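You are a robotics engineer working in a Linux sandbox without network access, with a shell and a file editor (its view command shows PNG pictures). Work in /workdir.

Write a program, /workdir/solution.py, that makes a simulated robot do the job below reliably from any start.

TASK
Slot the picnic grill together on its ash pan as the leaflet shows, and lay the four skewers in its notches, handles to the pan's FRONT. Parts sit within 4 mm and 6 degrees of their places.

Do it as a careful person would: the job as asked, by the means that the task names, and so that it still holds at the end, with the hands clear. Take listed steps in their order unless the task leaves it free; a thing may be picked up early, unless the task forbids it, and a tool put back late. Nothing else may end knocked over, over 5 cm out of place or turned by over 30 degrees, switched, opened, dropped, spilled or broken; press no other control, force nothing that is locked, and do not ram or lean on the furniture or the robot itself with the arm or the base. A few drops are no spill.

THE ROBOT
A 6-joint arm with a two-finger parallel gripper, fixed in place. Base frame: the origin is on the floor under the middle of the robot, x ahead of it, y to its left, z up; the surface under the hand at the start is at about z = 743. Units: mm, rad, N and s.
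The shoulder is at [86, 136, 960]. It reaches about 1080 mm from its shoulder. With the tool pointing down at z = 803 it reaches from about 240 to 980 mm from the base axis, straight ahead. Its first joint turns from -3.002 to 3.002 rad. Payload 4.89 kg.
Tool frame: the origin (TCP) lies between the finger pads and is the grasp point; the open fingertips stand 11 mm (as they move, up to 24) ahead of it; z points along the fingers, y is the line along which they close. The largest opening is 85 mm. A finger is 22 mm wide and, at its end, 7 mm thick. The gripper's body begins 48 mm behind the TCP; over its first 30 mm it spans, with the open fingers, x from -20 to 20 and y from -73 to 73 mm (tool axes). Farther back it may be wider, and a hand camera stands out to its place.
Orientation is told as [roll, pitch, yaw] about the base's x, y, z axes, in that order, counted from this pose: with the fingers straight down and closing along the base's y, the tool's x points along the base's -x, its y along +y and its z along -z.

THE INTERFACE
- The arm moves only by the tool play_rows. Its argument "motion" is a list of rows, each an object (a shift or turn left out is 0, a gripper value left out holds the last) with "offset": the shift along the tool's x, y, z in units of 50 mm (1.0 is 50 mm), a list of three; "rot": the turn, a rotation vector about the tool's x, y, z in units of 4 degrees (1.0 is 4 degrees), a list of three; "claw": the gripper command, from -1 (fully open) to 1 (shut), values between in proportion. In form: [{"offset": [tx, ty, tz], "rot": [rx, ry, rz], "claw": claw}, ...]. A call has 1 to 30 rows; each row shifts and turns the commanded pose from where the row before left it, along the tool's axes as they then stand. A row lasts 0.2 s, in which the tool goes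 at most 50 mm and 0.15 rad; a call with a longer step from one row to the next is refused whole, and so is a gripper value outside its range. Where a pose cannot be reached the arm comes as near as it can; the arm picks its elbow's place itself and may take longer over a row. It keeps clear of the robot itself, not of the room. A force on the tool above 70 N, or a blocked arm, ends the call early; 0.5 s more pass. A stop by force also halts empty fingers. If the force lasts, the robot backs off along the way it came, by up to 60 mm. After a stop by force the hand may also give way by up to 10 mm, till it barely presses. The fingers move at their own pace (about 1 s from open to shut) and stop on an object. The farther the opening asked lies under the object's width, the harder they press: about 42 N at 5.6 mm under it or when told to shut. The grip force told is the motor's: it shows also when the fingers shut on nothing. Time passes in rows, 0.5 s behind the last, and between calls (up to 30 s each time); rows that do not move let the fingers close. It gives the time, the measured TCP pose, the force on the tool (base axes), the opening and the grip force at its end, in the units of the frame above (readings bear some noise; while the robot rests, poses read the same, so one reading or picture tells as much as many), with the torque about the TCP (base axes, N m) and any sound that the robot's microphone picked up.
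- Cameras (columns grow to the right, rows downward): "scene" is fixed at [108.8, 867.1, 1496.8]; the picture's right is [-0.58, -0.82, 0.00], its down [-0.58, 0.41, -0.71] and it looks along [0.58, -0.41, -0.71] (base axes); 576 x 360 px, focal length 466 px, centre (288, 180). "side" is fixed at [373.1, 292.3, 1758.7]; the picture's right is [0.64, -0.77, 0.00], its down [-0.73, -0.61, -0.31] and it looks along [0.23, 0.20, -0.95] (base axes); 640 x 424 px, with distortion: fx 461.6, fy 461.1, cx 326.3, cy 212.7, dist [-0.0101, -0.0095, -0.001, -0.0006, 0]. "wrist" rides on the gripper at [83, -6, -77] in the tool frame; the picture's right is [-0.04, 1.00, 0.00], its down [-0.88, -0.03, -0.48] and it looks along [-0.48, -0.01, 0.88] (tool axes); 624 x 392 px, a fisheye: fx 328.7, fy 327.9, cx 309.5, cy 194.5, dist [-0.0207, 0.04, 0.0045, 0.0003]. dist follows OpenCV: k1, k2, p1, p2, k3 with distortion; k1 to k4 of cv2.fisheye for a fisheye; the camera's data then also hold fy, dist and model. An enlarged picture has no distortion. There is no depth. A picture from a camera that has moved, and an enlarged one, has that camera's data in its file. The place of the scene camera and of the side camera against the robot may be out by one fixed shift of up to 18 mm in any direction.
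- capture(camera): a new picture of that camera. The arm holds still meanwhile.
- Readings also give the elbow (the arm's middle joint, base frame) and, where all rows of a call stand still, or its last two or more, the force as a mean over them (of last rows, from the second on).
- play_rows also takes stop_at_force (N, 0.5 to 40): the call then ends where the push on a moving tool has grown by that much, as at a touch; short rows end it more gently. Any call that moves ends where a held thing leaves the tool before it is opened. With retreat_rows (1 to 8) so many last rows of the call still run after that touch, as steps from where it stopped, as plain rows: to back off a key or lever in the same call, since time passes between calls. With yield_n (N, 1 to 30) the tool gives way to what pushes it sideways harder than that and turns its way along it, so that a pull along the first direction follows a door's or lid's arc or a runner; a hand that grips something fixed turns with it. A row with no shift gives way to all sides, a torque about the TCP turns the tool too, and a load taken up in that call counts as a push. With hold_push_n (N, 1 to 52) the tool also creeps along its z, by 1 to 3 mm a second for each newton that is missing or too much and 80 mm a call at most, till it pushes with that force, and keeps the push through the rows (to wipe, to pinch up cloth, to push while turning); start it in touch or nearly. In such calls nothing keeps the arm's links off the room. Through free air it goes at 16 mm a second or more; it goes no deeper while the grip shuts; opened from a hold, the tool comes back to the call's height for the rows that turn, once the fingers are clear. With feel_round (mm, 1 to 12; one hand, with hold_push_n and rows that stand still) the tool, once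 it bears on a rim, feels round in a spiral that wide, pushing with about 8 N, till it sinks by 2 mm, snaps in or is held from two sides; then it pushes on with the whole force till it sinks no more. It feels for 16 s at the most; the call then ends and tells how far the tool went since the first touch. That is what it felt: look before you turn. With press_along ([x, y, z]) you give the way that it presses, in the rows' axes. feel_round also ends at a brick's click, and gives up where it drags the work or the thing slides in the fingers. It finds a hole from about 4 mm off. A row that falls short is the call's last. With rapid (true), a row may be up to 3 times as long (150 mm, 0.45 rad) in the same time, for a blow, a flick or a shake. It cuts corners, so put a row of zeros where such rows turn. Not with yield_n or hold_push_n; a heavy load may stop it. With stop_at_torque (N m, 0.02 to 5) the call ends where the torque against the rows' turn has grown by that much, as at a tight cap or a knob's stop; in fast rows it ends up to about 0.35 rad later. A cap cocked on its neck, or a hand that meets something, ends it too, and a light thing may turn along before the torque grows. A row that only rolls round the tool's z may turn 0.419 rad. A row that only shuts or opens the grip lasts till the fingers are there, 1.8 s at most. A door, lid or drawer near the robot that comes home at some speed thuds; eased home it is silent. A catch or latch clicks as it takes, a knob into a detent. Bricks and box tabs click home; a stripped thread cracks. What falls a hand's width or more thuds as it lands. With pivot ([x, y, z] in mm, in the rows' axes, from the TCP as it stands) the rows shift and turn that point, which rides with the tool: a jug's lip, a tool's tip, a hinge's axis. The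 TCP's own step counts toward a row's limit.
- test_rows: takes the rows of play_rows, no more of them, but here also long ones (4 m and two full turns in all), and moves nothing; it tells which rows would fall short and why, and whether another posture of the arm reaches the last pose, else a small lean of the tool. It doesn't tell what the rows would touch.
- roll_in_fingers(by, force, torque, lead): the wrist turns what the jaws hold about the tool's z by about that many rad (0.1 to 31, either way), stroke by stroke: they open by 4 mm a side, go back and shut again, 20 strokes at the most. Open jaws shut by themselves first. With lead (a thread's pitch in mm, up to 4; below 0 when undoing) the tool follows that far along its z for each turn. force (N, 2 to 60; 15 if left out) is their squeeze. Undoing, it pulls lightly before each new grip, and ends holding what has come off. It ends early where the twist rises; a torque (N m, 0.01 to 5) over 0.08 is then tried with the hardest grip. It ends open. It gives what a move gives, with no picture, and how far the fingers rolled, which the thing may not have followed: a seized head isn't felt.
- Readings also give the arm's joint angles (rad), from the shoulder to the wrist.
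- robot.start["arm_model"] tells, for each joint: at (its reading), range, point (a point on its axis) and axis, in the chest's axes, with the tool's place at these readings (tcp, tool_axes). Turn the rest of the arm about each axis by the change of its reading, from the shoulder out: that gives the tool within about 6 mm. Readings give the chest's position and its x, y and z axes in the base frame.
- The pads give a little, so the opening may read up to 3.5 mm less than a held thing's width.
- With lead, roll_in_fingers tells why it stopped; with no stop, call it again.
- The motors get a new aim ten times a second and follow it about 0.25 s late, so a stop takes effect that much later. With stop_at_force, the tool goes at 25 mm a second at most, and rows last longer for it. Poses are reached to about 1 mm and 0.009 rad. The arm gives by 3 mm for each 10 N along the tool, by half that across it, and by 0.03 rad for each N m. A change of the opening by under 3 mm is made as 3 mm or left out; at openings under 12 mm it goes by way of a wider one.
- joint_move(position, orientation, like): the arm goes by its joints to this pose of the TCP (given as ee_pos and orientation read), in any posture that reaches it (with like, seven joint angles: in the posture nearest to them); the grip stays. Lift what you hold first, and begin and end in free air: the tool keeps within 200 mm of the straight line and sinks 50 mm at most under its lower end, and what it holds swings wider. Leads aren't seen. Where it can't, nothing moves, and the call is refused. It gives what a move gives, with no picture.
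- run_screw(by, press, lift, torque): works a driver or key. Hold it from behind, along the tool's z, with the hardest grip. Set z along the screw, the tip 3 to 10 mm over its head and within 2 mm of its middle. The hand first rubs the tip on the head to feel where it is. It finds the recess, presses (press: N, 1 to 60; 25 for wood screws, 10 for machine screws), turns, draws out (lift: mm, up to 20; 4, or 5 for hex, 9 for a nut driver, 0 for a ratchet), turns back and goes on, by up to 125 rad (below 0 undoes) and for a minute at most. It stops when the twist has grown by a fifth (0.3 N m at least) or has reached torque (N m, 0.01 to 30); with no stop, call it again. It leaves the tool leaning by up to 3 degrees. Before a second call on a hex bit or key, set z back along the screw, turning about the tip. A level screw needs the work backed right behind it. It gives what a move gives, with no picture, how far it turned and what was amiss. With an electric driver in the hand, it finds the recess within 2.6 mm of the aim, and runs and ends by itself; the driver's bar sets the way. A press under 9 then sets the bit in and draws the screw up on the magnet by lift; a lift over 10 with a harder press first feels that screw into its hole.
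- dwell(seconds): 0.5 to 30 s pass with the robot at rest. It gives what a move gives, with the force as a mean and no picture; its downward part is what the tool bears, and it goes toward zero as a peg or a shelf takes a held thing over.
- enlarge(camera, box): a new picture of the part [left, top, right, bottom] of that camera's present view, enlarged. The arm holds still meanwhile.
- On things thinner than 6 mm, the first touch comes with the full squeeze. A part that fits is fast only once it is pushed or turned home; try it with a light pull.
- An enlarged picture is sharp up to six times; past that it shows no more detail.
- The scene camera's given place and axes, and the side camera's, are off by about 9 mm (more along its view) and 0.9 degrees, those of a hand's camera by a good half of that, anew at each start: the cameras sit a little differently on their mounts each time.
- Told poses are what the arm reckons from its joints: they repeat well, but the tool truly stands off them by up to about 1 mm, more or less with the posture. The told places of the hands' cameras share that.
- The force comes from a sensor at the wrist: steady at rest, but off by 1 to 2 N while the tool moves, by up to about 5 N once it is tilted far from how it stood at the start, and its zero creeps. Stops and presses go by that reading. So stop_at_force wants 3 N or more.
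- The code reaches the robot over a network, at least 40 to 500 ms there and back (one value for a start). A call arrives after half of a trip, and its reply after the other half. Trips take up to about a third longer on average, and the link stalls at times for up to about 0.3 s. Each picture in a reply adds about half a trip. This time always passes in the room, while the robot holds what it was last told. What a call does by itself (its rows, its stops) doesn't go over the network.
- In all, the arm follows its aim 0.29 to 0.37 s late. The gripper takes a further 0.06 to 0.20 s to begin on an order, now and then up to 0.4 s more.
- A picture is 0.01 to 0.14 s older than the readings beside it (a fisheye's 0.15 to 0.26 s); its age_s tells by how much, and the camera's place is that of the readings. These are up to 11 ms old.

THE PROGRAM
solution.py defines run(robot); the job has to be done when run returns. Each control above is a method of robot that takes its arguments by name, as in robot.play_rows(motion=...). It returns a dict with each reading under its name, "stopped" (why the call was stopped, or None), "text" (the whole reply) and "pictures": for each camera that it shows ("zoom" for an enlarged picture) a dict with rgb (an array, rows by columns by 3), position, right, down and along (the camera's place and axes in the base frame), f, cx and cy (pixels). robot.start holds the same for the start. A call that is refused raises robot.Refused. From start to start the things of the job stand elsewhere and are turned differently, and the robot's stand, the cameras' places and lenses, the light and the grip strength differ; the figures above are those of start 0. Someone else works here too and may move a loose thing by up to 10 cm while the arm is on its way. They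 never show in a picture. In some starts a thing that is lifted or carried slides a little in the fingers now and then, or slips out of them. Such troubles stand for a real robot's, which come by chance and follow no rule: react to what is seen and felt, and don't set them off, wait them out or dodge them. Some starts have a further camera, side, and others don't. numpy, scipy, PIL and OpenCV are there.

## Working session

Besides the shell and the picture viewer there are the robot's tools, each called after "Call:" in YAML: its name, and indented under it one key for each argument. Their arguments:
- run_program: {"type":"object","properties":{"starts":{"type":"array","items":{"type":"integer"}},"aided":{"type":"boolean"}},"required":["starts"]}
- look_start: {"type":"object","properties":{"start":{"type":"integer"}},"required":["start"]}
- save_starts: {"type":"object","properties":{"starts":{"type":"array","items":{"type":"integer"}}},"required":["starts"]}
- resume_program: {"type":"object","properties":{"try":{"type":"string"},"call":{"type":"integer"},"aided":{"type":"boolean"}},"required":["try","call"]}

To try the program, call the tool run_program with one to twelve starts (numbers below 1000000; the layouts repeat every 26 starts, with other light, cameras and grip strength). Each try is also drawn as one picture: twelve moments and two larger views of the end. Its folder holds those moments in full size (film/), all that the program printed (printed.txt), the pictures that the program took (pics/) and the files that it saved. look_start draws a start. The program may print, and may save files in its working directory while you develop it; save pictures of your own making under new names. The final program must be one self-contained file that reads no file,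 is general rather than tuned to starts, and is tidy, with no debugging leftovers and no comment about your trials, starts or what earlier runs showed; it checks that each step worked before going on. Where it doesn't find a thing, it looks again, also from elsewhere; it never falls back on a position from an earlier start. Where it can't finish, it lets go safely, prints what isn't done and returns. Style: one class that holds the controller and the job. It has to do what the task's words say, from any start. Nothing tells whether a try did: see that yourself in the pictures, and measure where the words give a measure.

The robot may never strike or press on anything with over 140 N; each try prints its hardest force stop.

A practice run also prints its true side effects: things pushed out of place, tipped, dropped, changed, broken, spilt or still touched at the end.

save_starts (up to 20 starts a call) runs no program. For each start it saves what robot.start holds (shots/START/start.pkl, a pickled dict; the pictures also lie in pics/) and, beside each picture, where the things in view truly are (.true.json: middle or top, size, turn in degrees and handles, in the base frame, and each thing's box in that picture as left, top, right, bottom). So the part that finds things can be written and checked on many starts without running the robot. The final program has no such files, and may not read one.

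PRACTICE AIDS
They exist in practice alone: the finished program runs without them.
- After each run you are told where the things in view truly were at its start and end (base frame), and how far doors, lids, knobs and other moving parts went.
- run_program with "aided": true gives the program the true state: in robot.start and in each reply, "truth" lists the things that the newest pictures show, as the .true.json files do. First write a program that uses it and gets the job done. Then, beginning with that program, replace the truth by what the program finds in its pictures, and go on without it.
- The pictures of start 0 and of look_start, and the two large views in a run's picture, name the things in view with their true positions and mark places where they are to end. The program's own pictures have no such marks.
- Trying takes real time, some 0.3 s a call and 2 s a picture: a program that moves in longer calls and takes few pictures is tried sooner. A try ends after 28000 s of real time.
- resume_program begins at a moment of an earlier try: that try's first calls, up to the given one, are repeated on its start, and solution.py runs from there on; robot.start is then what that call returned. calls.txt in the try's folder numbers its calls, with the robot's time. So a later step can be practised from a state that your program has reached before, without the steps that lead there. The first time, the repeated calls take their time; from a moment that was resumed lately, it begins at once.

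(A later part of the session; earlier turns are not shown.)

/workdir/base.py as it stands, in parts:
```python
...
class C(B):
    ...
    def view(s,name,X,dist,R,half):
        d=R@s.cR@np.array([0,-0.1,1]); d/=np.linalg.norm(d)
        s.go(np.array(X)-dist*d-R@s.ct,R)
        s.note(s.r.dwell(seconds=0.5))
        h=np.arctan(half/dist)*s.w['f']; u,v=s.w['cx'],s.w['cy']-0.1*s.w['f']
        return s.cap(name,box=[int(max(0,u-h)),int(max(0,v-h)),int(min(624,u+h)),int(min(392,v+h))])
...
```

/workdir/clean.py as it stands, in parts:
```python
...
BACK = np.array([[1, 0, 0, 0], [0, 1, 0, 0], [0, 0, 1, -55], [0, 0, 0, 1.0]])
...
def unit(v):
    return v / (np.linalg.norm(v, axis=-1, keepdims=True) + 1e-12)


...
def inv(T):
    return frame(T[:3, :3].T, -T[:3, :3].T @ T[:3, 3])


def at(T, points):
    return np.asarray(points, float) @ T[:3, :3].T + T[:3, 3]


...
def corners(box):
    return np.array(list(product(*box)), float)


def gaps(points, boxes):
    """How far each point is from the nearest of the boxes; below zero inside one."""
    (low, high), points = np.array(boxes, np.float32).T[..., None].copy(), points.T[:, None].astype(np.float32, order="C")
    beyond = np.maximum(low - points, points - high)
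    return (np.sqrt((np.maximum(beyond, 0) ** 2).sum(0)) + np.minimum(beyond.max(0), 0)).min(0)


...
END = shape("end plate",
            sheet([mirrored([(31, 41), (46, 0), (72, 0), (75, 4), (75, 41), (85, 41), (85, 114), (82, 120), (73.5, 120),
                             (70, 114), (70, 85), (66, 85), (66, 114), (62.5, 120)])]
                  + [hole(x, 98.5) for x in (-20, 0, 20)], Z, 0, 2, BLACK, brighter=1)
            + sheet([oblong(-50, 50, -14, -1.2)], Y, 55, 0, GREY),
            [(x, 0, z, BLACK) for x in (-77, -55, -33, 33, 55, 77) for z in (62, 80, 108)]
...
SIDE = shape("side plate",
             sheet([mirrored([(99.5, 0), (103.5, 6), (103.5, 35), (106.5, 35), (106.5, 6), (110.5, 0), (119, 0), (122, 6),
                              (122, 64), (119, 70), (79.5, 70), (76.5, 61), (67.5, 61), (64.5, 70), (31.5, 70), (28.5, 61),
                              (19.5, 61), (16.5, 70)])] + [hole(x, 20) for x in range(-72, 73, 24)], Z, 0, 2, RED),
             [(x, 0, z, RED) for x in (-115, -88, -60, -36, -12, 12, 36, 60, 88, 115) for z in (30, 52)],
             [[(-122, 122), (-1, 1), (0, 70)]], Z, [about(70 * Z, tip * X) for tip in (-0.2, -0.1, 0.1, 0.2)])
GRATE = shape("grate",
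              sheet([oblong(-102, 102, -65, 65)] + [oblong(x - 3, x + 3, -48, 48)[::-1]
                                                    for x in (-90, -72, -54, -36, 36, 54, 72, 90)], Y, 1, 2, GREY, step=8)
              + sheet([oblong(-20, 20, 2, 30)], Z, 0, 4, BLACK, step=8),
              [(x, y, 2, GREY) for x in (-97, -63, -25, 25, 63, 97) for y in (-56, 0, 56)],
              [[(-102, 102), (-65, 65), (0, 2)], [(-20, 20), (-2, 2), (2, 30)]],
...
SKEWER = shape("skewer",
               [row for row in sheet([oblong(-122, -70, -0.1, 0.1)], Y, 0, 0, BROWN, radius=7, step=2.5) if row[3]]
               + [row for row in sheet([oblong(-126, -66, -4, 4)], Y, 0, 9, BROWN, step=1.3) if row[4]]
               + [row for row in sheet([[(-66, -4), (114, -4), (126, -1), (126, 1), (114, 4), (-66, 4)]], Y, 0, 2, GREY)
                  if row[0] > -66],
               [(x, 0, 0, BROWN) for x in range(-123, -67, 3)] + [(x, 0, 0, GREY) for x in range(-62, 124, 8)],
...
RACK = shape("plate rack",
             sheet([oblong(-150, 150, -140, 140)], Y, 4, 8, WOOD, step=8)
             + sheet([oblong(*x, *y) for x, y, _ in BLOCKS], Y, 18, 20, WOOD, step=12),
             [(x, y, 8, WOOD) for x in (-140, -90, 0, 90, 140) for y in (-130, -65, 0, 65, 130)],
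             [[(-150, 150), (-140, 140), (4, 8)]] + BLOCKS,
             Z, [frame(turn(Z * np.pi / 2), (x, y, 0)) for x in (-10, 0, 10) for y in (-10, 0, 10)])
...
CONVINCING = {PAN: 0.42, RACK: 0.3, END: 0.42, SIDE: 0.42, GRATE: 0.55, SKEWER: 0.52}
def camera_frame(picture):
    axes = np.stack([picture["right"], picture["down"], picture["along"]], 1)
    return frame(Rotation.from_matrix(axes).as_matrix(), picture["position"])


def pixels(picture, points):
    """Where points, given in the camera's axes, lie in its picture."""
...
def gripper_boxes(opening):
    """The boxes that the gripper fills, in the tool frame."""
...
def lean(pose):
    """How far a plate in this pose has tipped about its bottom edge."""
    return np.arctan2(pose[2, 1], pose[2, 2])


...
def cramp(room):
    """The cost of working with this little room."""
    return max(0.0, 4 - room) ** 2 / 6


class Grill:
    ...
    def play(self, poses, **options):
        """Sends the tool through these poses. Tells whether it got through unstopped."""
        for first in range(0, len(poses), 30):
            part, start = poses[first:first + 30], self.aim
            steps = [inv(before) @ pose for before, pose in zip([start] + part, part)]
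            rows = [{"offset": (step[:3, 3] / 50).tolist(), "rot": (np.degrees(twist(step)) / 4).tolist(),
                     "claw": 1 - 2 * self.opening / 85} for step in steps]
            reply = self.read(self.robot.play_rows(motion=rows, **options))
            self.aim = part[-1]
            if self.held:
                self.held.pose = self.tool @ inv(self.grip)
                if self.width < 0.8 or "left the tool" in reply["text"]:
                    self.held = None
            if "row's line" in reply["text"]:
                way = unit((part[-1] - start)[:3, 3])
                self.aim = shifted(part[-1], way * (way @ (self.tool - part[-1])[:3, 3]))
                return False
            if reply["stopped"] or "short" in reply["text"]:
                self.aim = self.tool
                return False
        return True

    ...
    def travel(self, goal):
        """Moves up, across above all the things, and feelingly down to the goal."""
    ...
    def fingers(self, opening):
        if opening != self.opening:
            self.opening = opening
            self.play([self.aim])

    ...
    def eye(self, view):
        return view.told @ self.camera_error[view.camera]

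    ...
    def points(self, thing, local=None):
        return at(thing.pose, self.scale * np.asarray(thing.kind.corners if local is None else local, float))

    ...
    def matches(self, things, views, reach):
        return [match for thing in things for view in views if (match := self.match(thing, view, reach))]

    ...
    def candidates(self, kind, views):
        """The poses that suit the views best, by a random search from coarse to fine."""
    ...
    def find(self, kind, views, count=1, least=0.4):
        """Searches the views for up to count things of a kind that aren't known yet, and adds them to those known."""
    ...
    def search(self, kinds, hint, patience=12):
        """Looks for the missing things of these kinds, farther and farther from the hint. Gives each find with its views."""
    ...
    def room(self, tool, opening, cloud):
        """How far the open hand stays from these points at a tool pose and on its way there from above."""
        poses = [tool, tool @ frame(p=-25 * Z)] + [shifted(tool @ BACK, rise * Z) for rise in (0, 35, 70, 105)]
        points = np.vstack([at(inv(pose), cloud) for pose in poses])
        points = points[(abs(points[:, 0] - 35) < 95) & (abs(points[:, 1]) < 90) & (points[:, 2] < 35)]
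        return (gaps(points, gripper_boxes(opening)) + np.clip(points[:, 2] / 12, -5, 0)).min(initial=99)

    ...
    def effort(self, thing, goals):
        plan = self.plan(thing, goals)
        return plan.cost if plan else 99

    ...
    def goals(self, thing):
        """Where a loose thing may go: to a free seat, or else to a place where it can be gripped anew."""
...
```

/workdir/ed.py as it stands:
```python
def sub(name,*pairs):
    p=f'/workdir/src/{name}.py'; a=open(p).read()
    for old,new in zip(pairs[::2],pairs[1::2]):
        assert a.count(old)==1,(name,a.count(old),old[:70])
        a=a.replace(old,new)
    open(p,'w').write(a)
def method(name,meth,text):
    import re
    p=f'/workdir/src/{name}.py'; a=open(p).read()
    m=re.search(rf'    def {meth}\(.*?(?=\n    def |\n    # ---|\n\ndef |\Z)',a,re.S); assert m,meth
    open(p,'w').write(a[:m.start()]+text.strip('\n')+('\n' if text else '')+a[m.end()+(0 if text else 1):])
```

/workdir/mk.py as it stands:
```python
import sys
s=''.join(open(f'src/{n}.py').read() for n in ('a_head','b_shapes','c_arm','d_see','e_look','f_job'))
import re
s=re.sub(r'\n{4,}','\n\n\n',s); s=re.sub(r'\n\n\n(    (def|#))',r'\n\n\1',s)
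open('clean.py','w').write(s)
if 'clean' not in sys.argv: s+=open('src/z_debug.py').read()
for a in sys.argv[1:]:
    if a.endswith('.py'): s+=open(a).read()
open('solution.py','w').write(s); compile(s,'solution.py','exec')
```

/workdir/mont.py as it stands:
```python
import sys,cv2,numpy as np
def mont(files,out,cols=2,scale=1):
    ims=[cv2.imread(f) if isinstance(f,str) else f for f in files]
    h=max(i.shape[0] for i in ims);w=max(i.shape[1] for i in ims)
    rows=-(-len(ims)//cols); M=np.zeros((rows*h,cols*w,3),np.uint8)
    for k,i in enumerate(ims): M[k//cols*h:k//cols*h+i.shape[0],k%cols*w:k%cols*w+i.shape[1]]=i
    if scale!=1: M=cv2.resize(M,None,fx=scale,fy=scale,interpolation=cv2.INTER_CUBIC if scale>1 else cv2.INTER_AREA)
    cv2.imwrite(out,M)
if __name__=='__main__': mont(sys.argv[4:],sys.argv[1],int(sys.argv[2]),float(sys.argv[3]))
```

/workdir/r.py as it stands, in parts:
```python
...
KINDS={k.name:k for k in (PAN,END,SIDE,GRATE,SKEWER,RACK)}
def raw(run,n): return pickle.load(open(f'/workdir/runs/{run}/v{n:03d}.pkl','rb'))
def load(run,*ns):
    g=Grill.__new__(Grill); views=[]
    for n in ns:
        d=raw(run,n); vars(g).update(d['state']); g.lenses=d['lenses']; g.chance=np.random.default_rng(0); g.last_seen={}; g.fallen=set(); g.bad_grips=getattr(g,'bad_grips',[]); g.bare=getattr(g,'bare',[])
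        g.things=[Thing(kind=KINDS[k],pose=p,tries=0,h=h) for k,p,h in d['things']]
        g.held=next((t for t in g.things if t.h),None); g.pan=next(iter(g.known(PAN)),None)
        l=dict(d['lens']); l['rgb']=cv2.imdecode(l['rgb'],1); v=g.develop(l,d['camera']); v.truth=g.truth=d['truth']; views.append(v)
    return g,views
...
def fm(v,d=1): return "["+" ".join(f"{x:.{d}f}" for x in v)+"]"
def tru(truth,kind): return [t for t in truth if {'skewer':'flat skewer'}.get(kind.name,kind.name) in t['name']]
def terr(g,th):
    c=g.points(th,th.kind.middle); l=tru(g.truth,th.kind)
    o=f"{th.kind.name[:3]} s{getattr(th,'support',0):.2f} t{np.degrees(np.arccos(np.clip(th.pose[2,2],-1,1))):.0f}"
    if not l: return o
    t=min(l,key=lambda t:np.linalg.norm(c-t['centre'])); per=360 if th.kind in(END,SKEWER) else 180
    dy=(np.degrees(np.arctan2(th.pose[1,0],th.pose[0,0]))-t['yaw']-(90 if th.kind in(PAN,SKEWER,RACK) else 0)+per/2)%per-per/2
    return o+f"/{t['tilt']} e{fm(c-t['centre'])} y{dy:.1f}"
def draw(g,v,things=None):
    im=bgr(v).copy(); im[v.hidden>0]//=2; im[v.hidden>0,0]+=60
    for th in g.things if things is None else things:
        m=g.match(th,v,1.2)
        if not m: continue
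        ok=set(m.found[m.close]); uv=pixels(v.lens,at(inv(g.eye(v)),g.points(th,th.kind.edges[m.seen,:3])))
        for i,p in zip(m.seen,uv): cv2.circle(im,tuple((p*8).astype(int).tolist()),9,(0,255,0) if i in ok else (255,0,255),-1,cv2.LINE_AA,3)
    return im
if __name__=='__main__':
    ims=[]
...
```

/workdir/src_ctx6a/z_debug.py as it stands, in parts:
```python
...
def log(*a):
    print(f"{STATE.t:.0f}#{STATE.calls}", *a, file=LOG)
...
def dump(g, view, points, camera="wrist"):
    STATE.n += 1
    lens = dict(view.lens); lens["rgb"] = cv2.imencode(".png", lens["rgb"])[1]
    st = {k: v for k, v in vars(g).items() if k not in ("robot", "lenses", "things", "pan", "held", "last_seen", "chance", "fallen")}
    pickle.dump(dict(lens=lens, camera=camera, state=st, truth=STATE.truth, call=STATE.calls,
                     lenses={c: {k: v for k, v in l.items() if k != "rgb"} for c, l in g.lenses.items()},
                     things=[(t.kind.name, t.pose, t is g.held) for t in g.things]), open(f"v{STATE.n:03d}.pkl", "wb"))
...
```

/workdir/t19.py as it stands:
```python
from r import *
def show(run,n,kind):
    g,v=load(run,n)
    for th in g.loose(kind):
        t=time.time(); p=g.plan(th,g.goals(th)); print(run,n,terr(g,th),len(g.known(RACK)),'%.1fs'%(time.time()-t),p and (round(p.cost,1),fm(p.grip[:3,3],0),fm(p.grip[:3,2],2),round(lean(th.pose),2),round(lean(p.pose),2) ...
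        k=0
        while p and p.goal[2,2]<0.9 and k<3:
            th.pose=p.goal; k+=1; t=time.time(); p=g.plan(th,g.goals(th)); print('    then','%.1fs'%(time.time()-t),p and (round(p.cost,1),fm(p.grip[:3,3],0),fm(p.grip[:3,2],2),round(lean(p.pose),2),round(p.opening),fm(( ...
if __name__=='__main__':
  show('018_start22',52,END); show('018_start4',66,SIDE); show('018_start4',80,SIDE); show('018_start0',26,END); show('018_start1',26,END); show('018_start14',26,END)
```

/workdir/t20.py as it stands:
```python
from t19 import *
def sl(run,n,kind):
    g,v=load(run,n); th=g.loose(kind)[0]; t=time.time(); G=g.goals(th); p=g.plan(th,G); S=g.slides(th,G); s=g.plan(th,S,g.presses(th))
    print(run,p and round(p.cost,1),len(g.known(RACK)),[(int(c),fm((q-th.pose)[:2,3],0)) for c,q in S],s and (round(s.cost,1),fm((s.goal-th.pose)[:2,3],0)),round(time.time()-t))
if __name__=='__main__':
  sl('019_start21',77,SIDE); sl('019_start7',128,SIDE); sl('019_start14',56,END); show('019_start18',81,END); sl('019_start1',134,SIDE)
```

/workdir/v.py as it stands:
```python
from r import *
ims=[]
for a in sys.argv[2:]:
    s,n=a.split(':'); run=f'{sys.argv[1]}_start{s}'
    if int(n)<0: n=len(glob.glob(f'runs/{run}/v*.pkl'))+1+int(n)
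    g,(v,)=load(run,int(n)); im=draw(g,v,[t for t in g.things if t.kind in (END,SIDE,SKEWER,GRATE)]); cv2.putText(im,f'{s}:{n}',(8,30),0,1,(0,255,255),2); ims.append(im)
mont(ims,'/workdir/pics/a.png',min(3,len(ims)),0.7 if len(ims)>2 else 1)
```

View /workdir/pics/a.png

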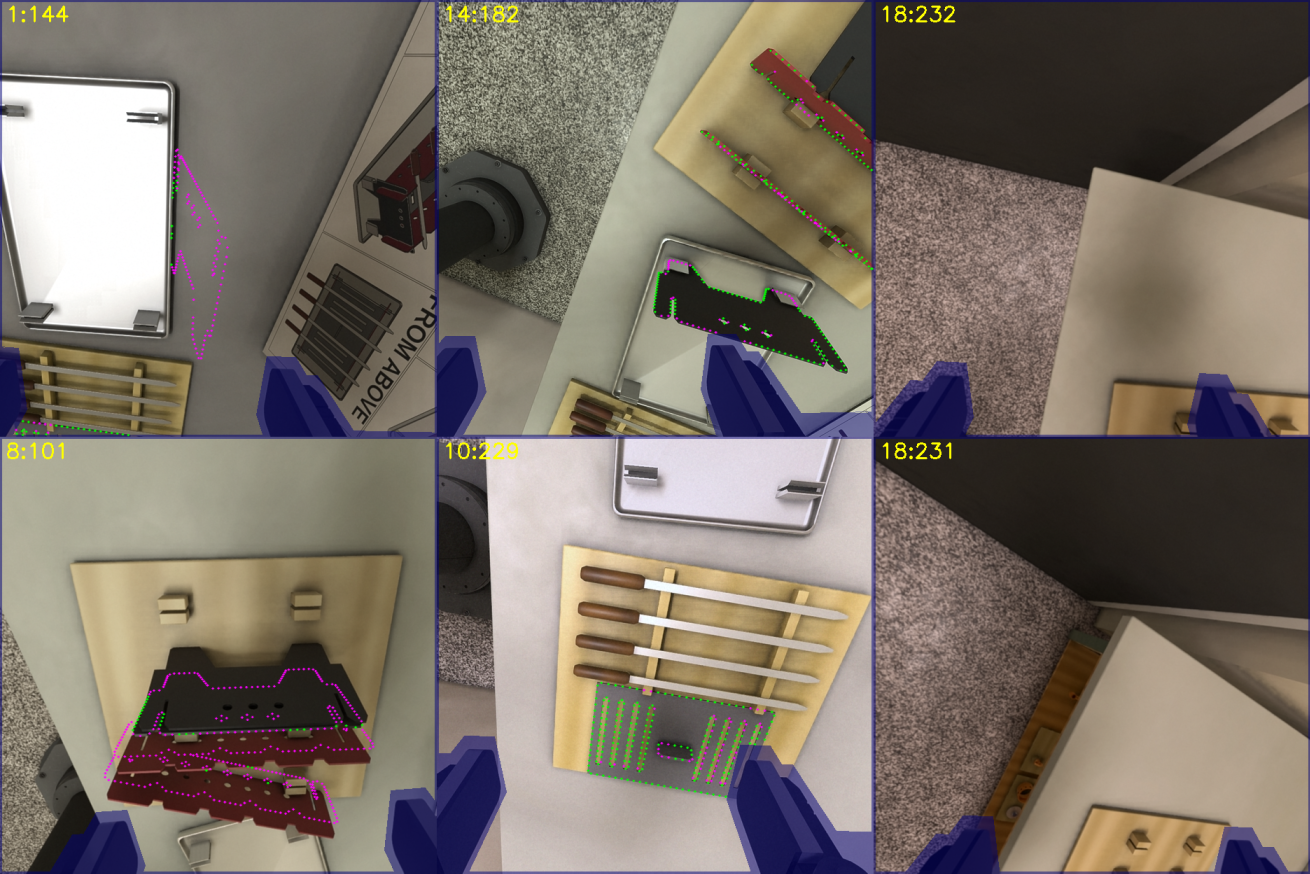

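```bash
cd /workdir && python3 v.py 021 10:39 10:40 10:41 18:31 18:32 18:33 14:55 14:72 14:78 && for s in 10 18; do grep -E "find|confirm" runs/021_start$s/log.txt | sed -n '/ v3[0-3] /,$p' | head -14 | cut -c1-130; done; sed -n '/#163 /,$p' runs/021_start14/log.txt | grep -v -E "strain| ash " | head -36 | cut -c1-130
```

```text
239#102 confirm v30 True ash s0.58 t0/0 e[0.0 0.4 0.6] y-0.1  
239#102 confirm v30 True end s0.73 t1/1 e[1.1 0.0 -0.8] y-0.0 seat[0.7 0.3 -1.2] a0.9 
252#108 find v33 end plate end s0.42 t81/40 e[-180.7 306.1 -10.9] y78.1 
268#114 confirm v36 False sid s0.29 t0/2 e[-0.4 1.8 -0.1] y-0.1  
268#114 find v36 side plate  
268#114 confirm v36 True sid s0.47 t0/0 e[-0.8 0.9 -0.4] y-0.2  
268#114 find v36 plate rack pla s0.52 t0/0 e[0.2 0.2 -0.1] y-0.1 
282#118 confirm v38 False end s0.00 t81/40 e[-180.7 306.1 -10.9] y78.1  
296#124 find v41 end plate  
310#128 confirm v43 True ash s0.64 t0/0 e[0.1 0.4 0.3] y-0.1  
310#128 confirm v43 True end s0.73 t1/1 e[1.1 -0.1 -0.8] y-0.0 seat[0.7 0.3 -0.9] a0.9 
325#134 find v46 end plate  
345#140 find v49 end plate  
364#146 find v52 end plate end s0.47 t104/1 e[-34.5 87.8 -7.5] y-117.5 
242#104 confirm v30 True ash s0.61 t0/0 e[0.7 0.5 0.2] y-0.2  
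242#104 confirm v30 True end s0.60 t1/1 e[-0.0 1.0 -0.9] y-0.4 seat[0.1 1.2 -0.9] a1.5 
254#110 find v33 end plate  
271#116 find v36 end plate  
288#122 find v39 end plate  
306#128 find v42 end plate end s0.57 t80/90 e[105.8 41.0 -21.0] y-110.7 
323#134 confirm v45 True sid s0.68 t0/0 e[1.0 0.6 -0.6] y-0.3  
323#134 confirm v45 True sid s0.67 t0/0 e[0.2 0.5 -1.0] y-0.3  
323#134 find v45 plate rack pla s0.38 t0/0 e[1.2 1.1 -1.6] y-0.4 
336#138 confirm v47 False end s0.08 t80/90 e[105.8 41.0 -21.0] y-110.7  
352#144 find v50 end plate end s0.62 t66/1 e[96.8 -172.4 -13.7] y-143.8 
363#148 confirm v52 True ash s0.58 t0/0 e[0.5 0.5 0.2] y-0.3  
363#148 confirm v52 True end s0.64 t2/1 e[-0.2 1.0 -0.7] y-0.4 seat[0.1 1.3 -0.7] a1.6 
363#148 confirm v52 False end s0.00 t66/1 e[96.5 -172.5 -13.7] y-143.8  
389#163 !! ['heard: thud'] [713.1, 665.6, 964.4]
389#163 put False left[4.5 450.3 124.2] F[-2.0 -0.5 -0.8] held False 
404#170 confirm v48 True end s0.66 t0/1 e[-0.5 0.0 -2.3] y-0.1 seat[0.8 -0.0 -1.6] a0.3 
417#176 find v51 end plate end s0.52 t67/68 e[-0.7 -0.1 -0.4] y-0.1 
435#182 confirm v54 True sid s0.71 t0/0 e[0.4 0.3 -0.6] y-0.1  
435#182 confirm v54 True sid s0.74 t2/2 e[0.0 0.6 -1.1] y-0.1  
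435#182 confirm v54 True end s0.54 t67/68 e[-0.7 0.2 -0.9] y-0.0  
435#182 confirm v54 True pla s0.68 t0/0 e[-0.2 0.2 -0.4] y-0.0  
448#186 confirm v56 True end s0.61 t67/68 e[-0.6 0.3 -1.1] y-0.1  
485#190 feel STOP [-2 -3 9] F[-0.6 0.6 -0.6] M[0.0, -0.08, -0.02] 
494#192 drag cost 4.3 by [-131 30 0] 
508#198 confirm v58 True end s0.68 t1/1 e[-0.8 0.3 -2.4] y-0.2 seat[1.0 0.8 -1.6] a0.9 
521#204 find v61 end plate end s0.87 t74/1 e[188.9 88.7 -15.0] y-163.4 
538#210 confirm v64 True sid s0.71 t0/0 e[0.1 -0.0 -0.8] y-0.1  
538#210 confirm v64 True sid s0.53 t2/2 e[-0.1 0.4 -1.2] y-0.0  
538#210 confirm v64 True pla s0.60 t0/0 e[-0.5 -0.1 -0.1] y-0.0  
546#214 confirm v66 False end s0.00 t74/1 e[188.9 88.7 -15.0] y-163.4  
564#220 find v69 end plate end s0.53 t10/1 e[119.8 -90.8 -36.1] y90.8 
576#224 confirm v71 True end s0.69 t1/1 e[-0.5 -0.1 -1.7] y-0.1 seat[0.8 0.7 -0.9] a0.9 
584#228 confirm v73 True end s0.39 t13/1 e[102.4 -97.6 -39.3] y-90.2  
607#237 take end plate False cost 0.2 G[0 0 95] z[-0.18 0.00 -0.98] lean -0.22 to -0.22 goal 0.00 open 22 spare 73 off[1.3 0.4 -55
620#243 confirm v75 True end s0.68 t1/1 e[-0.6 0.1 -2.0] y-0.1 seat[0.9 0.3 -1.3] a0.6 
620#243 confirm v75 False end s0.00 t13/1 e[102.1 -97.3 -39.2] y-90.2  
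631#249 find v78 end plate  
649#255 find v81 end plate  
666#261 find v84 end plate  
684#267 find v87 end plate end s0.45 t173/1 e[119.0 -101.3 -11.2] y-89.7 
702#273 confirm v90 True sid s0.70 t0/0 e[0.1 -0.1 -0.8] y-0.1  
702#273 confirm v90 True sid s0.54 t2/2 e[-0.1 0.3 -1.2] y-0.1  
702#273 confirm v90 True pla s0.60 t0/0 e[-0.6 -0.2 0.1] y-0.0  
710#277 confirm v92 True end s0.50 t169/1 e[93.9 -99.4 -59.8] y89.6  
741#287 take end plate False cost 19.4 G[0 -7 37] z[-0.00 0.00 1.00] lean -2.96 to -2.96 goal -2.15 open 35 spare 93 off[-0.2 -0.2
754#293 grill_stands v94 False 
754#293 confirm v94 True end s0.67 t1/1 e[-0.5 0.3 -2.2] y0.2 seat[0.8 0.3 -1.5] a0.6 
754#293 confirm v94 False end s0.00 t169/1 e[92.9 -100.2 -59.9] y90.0  
767#299 find v97 end plate end s0.49 t125/1 e[11.9 -330.8 -26.0] y-25.2 
```

View /workdir/pics/a.png

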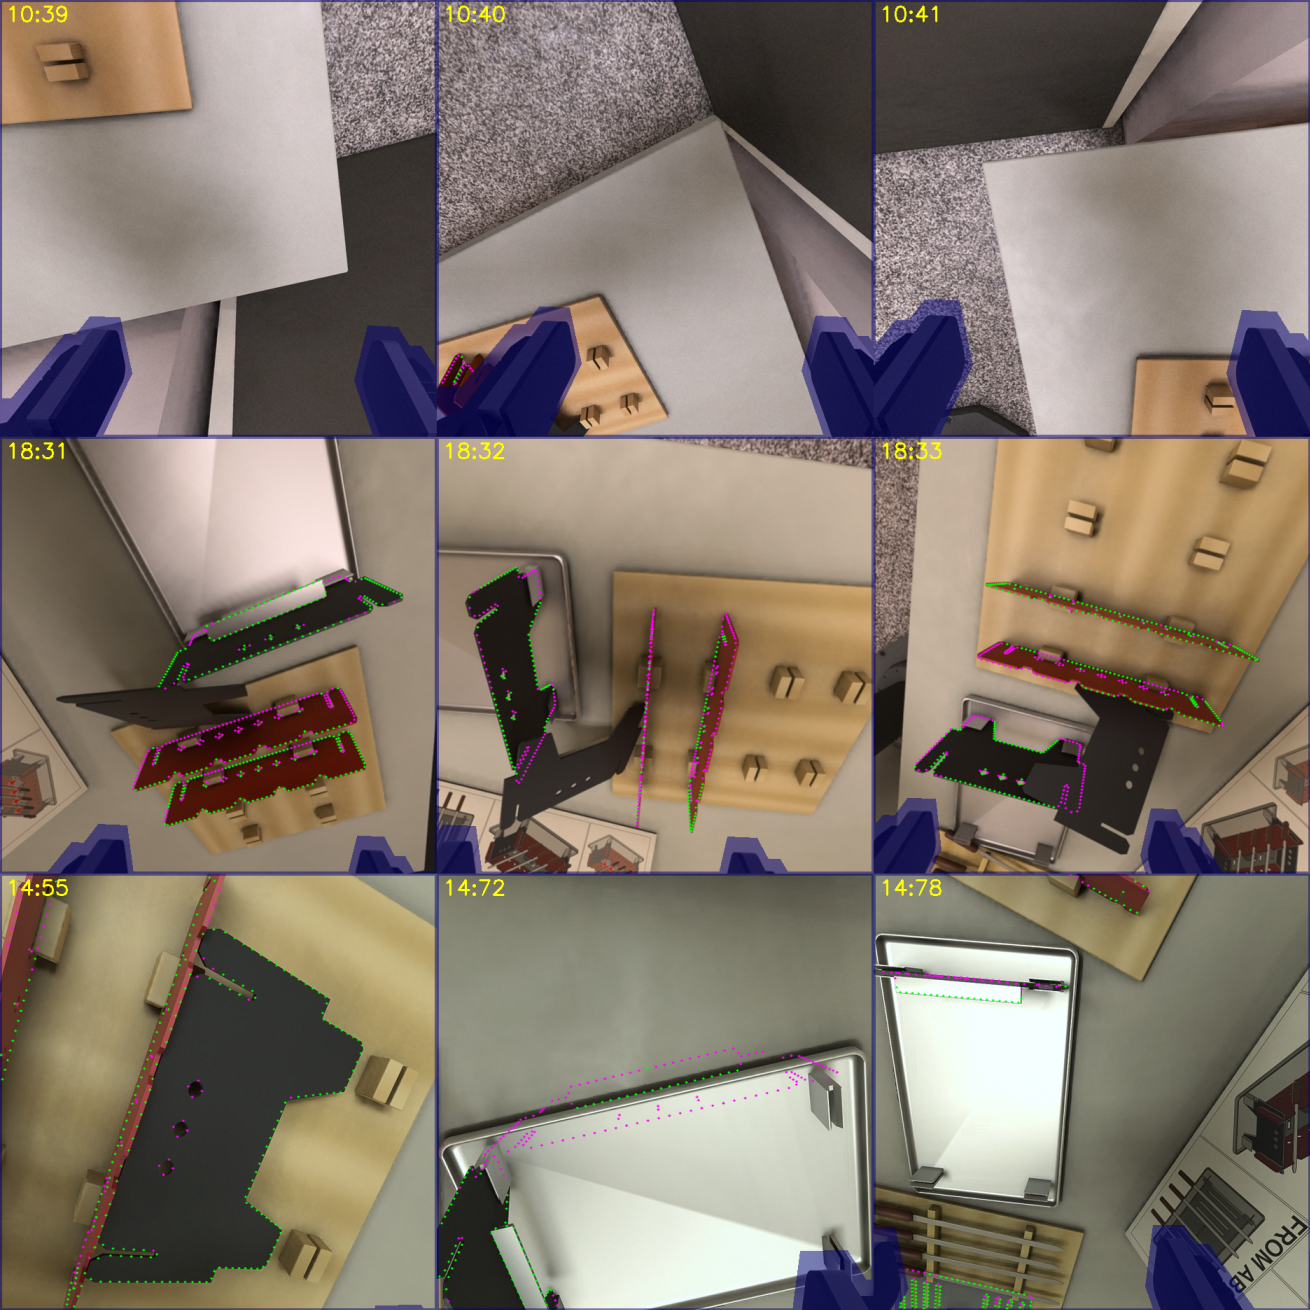

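```bash
cd /workdir && cat > t21.py <<'E'
# offline test of the search for fallen things
from r import *
import re,os
def cases():
    out=[]
    for d in sorted(glob.glob('runs/01[89]_*')+glob.glob('runs/02*')):
        if not os.path.exists(d+'/log.txt'): continue
        on=False; seen=[]; neg=0
        for l in open(d+'/log.txt'):
            on|='DROP' in l or 'left the' in l
            m=re.search(r' find v(\d+) (end plate|side plate)',l)
            if on and m:
                n=int(m.group(1)); ds=[raw(d[5:],k) for k in (n-2,n-1,n)]; kind=KINDS[m.group(2)]; s=ds[2]['state']['scale']
                if any(x['camera']!='wrist' for x in ds): continue
                known=[at(p,s*kind.middle) for k,p,h in ds[2]['things'] if k==kind.name]
                T={tuple(t['centre']):t for x in ds for t in tru(x['truth'],kind) if all(np.linalg.norm(c-t['centre'])>12 for c in known)}
                def inside(x,c):
                    l=x['lens']; uv=pixels(l,at(inv(camera_frame(l)),[c]))[0]; return 40<uv[0]<2*l['cx']-40 and 40<uv[1]<2*l['cy']-40
                vis=[c for c in T if sum(inside(x,c) for x in ds)>=2]
                if vis and all(np.linalg.norm(np.array(vis[0])-c)>8 for c in seen): seen.append(vis[0]); out.append((d[5:],n,kind.name,list(T),True))
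                elif not vis and ' e[' in l and neg<3: neg+=1; out.append((d[5:],n,kind.name,list(T),False))
    return out
def one(c):
    run,n,k,T,pos=c; g,v=load(run,n-2,n-1,n); g.fallen={KINDS[k]}; t=time.process_time(); f=g.find(KINDS[k],v,1,CONVINCING[KINDS[k]])
    r='none' if not f else 'ok' if any(np.linalg.norm(g.points(f[0],f[0].kind.middle)-c)<7 for c in T) else 'FALSE'
    return run,n,k[:3],pos,r,f and round(f[0].support,2),round(time.process_time()-t)
if __name__=='__main__':
    if not os.path.exists('fallen.pkl'): pickle.dump(cases(),open('fallen.pkl','wb'))
    C=pickle.load(open('fallen.pkl','rb')); cv2.setNumThreads(1)
    import multiprocessing as mp,collections
    R=mp.Pool(2).map(one,C,1)
    print(collections.Counter((r[3],r[4]) for r in R),'cpu',np.mean([r[-1] for r in R]).round(1),'weak',sorted(float(r[5]) for r in R if r[4]=='ok')[:8])
    print(' '.join(f'{r[0][1:3]}_{r[0][9:]}:{r[1]}{r[2][0]}{"+" if r[3] else "-"}{r[5] or ""}' for r in R if r[4]=='FALSE' or r[3] and r[4]!='ok'))
E
OMP_NUM_THREADS=1 OPENBLAS_NUM_THREADS=1 timeout 570 python3 t21.py
```

```text
Counter({(True, 'ok'): 33, (False, 'none'): 10, (False, 'FALSE'): 9, (True, 'none'): 7, (True, 'FALSE'): 7}) cpu 2.5 weak [0.52, 0.52, 0.52, 0.54, 0.54, 0.55, 0.57, 0.65]
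18_22:31e+ 19_1:33e+ 19_12:48e-0.45 19_12:63e+0.42 19_14:61e+ 19_14:101e-0.45 19_14:129e-0.43 19_18:33e+ 19_18:64e+0.44 19_3:65s+ 21_1:33e+0.47 21_1:66e+0.88 21_1:84e-0.53 21_1:87e-0.57 21_10:74e-0.54 21_10:82e-0.56 21_14:110e-0.46 21_18:33e+0.49 21_18:105e-0.58 21_18:195e+0.5 21_7:27e+ 21_8:37e+0.66 21_8:78e+
```

```bash
cd /workdir && python3 - <<'E'
import ed
ed.sub('d_see', '''        normal = np.cross(unit(middle - eye[:3, 3]), along)
        seen = np.linalg.norm(normal, axis=1) > 0.3
''', '''        rays = unit(middle - eye[:3, 3])
        normal = np.cross(rays, along)
        seen = (np.linalg.norm(normal, axis=1) > 0.3) & (abs((rays * half).sum(1)) >= 0.07 * np.linalg.norm(half, axis=1))
''',
'''        for box in gripper_boxes(self.width):
            points = at(inv(self.eye(view)) @ self.tool, corners(np.array(box) + [-1.5, 1.5]))
            if points[:, 2].min() > 25:
                cv2.fillConvexPoly(view.hidden, cv2.convexHull(pixels(picture, points).astype(np.int32)), 1)
        return view
''', '''        self.paint(view, view.hidden, self.tool, np.array(gripper_boxes(self.width)) + [-1.5, 1.5])
        view.taken = np.zeros_like(view.hidden)
        return view

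    def paint(self, view, mask, pose, boxes):
        for box in boxes:
            points = at(inv(self.eye(view)) @ pose, corners(box))
            if points[:, 2].min() > 25:
                cv2.fillConvexPoly(mask, cv2.convexHull(pixels(view.lens, points).astype(np.int32)), 1)

    def remainder(self, view):
        """The view with marks on what the known plates may hide (1) and on the edges of the known things (2)."""
        taken = np.zeros_like(view.hidden)
        for plate in self.known(END) + self.known(SIDE):
            self.paint(view, taken, plate.pose, self.scale * plate.kind.boxes)
        for match in self.matches(self.things, [view], 2):
            ends = [at(inv(self.eye(view)), self.points(match.thing, match.local + k * match.thing.kind.edges[match.found, 3:6]))
                    for k in (-5, 5)]
            cv2.polylines(taken, np.stack([pixels(view.lens, end) for end in ends], 1).astype(np.int32), False, 2, 5)
        return SimpleNamespace(**{**vars(view), "taken": taken, "distances": {}})
''',
'''            edge &= cv2.morphologyEx(view.colours[colour], border, np.ones((5, 5))) > 0
''', '''            edge &= (cv2.morphologyEx(view.colours[colour], border, np.ones((5, 5))) > 0) & (view.taken < 2)
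''',
'''            maps = np.where(view.hidden, 255, np.minimum(np.rint(maps), 254)).astype(np.uint8)
''', '''            maps = np.minimum(np.rint(maps), 254).astype(np.uint8)
            maps[(view.hidden > 0) | (view.taken > 0) & (maps > 3)] = 255
''',
'''for pose in self.candidates(kind, views)]''', '''for pose in self.candidates(kind, [*map(self.remainder, views)])]''',
'''draw.choice([0, 0.1, 0.25, 0.5], (count, 1))''', '''draw.choice([0, 0, 0.1, 0.25, 0.5, 1], (count, 1))''',
'(1 + 2 * (kind in self.fallen))', '(1 + 4 * (kind in self.fallen))')
E
python3 mk.py; OMP_NUM_THREADS=1 OPENBLAS_NUM_THREADS=1 timeout 570 python3 t21.py
```

```text
Counter({(True, 'ok'): 38, (False, 'none'): 19, (True, 'none'): 9}) cpu 3.6 weak [0.43, 0.49, 0.52, 0.52, 0.52, 0.53, 0.54, 0.55]
19_14:61e+ 19_18:33e+ 19_18:64e+ 19_3:65s+ 21_1:66e+ 21_18:33e+ 21_7:27e+ 21_8:27e+ 21_8:37e+
```

```bash
cd /workdir && cat > v2.py <<'E'
from r import *
ims=[]
for a in sys.argv[2:]:
    b,rest=a.split('_'); s,n=rest.split(':'); run=f'0{b}_start{s}'
    for k in range(int(n)-2,int(n)+1):
        g,(v,)=load(run,k); im=draw(g,v,[t for t in g.things if t.kind in (END,SIDE,SKEWER,GRATE)]); cv2.putText(im,f'{b}_{s}:{k}',(8,40),0,1.4,(0,255,255),3); ims.append(im)
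mont(ims,'/workdir/pics/a.png',6,float(sys.argv[1]))
E
python3 v2.py 0.4 19_14:61 19_18:33 19_18:64 19_3:65 21_7:27 21_8:27
```

```text
(no output)
```

View /workdir/pics/a.png

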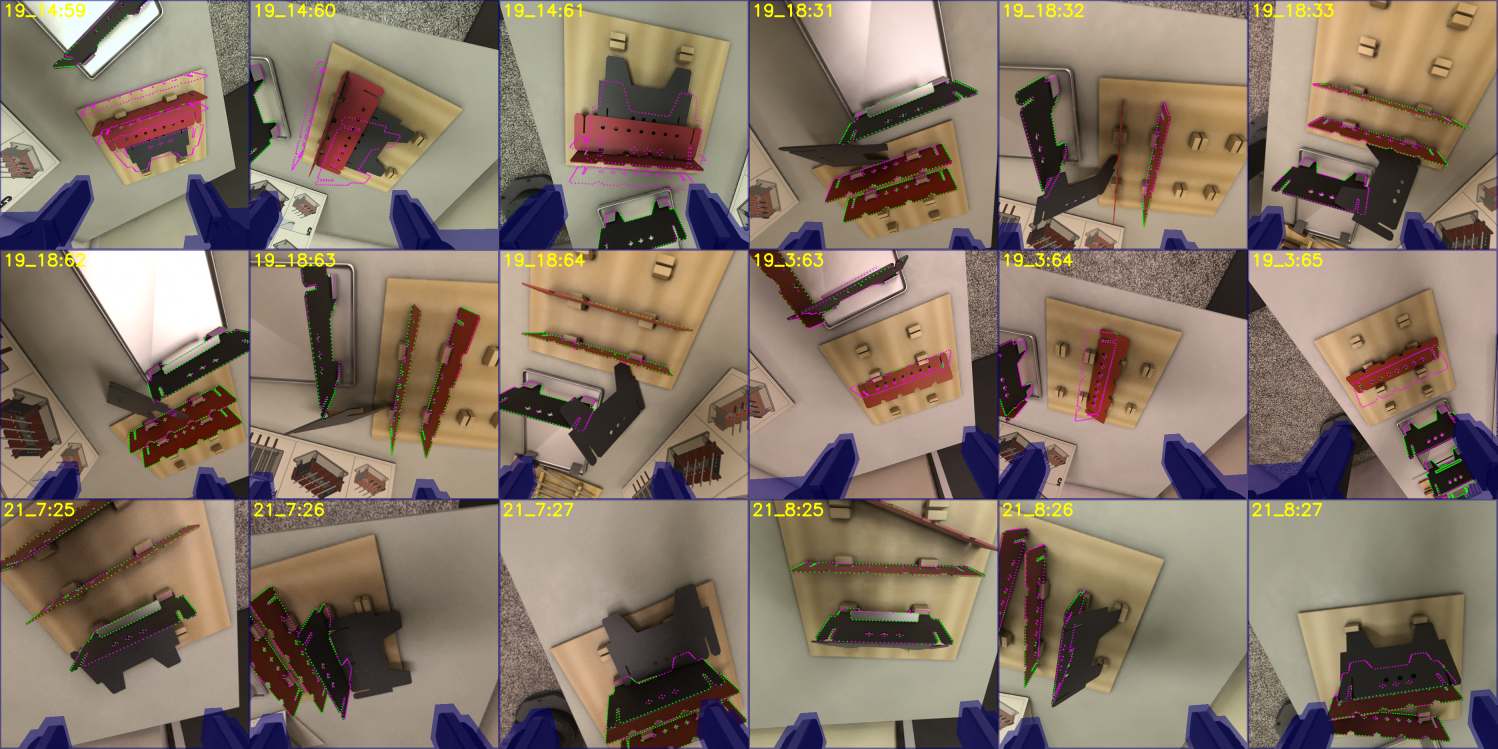

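```bash
cd /workdir && python3 - <<'E'
import ed
ed.sub('d_see', 'while len(found) < count and blanks < 2:', 'while len(found) < count and blanks < 2 + 2 * (kind in self.fallen):',
 '[0, 0, 0.1, 0.25, 0.5, 1]', '[0, 0.1, 0.25, 0.5, 1]')
ed.sub('f_job', '''            cost += sum(2 * (np.linalg.norm((tool - bad)[:3, 3]) < 14) for bad in self.bad_grips)
''', '''            cost += 2 * self.failures(tool)
''',
'''            cost += cramp(self.room(entry, way.opening, raised if by_edges else near))
''', '''            around = raised if by_edges else near
            cost += cramp(self.room(entry, way.opening, around))
            if cost + least < best.cost:
                cost += 10 * (gaps(at(inv(tool), around), [[(-11, 11), (-way.width / 2 - 4, way.width / 2 + 4), (-40, 22)]]) < 0).any()
''',
'''    def plan(self, thing, goals, ways=None):''', '''    def failures(self, pose):
        return sum(np.linalg.norm((pose - tried)[:3, 3]) < 14 for tried in self.tried)

    def plan(self, thing, goals, ways=None):''',
'self.bad_grips.append(plan.pose @ plan.grip)', 'self.tried.append(plan.pose @ plan.grip)',
'''        self.fingers(0)
        if self.travel(plan.pose @ plan.grip @ BACK):''', '''        self.fingers(0)
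        self.tried.append(plan.goal)
        if self.travel(plan.pose @ plan.grip @ BACK):''',
'places.append((far / 60 + self.effort(thing, goals), thing.pose))', 'places.append((far / 60 + 10 * self.failures(thing.pose) + self.effort(thing, goals), thing.pose))')
ed.sub('c_arm','self.bad_grips','self.tried')
E
sed -i "s/g.bad_grips=getattr(g,'bad_grips',\[\])/g.tried=getattr(g,'tried',[])/" r.py
sed -i 's/round(p.cost,1)/"%.1f"%p.cost/g; s/round(lean(\([a-z.]*\)),2)/"%.2f"%lean(\1)/g' t19.py
python3 mk.py; python3 - <<'E'
from t20 import *
show('021_start1',38,END); show('021_start8',32,END); show('021_start9',41,END); show('021_start9',48,END); show('021_start14',56,END)
for run,n in (('021_start10',33),('021_start18',33),('021_start18',36)):
    g,v=load(run,n-2,n-1,n); g.fallen={END}; f=g.find(END,v,1,0.42); print([terr(g,t) for t in f]); g.find(RACK,v,1,0.3)
    for th in f:
        p=g.plan(th,g.goals(th)); print(p and (p.cost,fm(p.grip[:3,3],0),fm(p.grip[:3,2],2),lean(p.goal)))
E
python3 v.py 021 9:40 9:41 9:48 1:37 1:38 10:32
```

```text
021_start1 38 end s0.00 t1/2 e[-0.0 0.5 -0.3] y0.2 1 3.5s ('8.1', '[0 0 125]', '[0.51 0.00 -0.86]', '0.02', '0.09', 22, '[0.51 0.07 -0.86]', 'goal', '0.00', '[629 517 741]')
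021_start1 38 end s0.00 t33/32 e[-0.2 0.2 -1.2] y0.2 1 3.5s ('3.0', '[0 0 119]', '[0.18 0.00 -0.98]', '0.57', '0.30', 22, '[0.18 0.29 -0.94]', 'goal', '0.00', '[629 517 741]')
021_start8 32 end s0.00 t1/2 e[-0.3 0.8 -0.5] y-0.1 0 5.3s ('9.3', '[0 0 126]', '[0.00 0.00 -1.00]', '0.02', '0.09', 22, '[0.01 0.09 -1.00]', 'goal', '0.00', '[548 422 736]')
021_start8 32 end s0.00 t35/35 e[-0.1 0.4 -1.0] y-0.1 0 2.1s ('4.4', '[0 0 126]', '[0.00 0.00 -1.00]', '0.61', '0.30', 22, '[0.03 0.29 -0.96]', 'goal', '0.00', '[548 422 736]')
021_start9 41 end s0.00 t30/30 e[0.2 1.1 0.2] y0.2 1 2.5s ('0.3', '[0 0 87]', '[0.00 0.00 -1.00]', '0.52', '0.30', 25, '[-0.00 0.30 -0.96]', 'goal', '-0.00', '[643 91 751]')
021_start9 48 end s0.00 t30/30 e[0.2 0.9 0.3] y0.2 1 2.4s ('0.3', '[0 0 87]', '[0.00 0.00 -1.00]', '0.52', '0.30', 25, '[-0.00 0.30 -0.96]', 'goal', '-0.00', '[643 91 751]')
021_start14 56 end s0.00 t67/68 e[-0.7 0.2 -0.9] y-0.0 1 3.5s ('27.9', '[0 0 124]', '[0.00 0.00 -1.00]', '1.18', '0.60', 29, '[0.13 0.55 -0.83]', 'goal', '0.00', '[709 215 745]')
['end s0.52 t40/40 e[-0.0 0.4 -0.1] y-0.2']
(np.float64(0.8256390663094589), '[0 0 104]', '[0.00 0.00 -1.00]', np.float64(-4.129373991358087e-05))
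[]
['end s0.60 t90/90 e[-0.5 0.8 0.5] y0.2']
None
```

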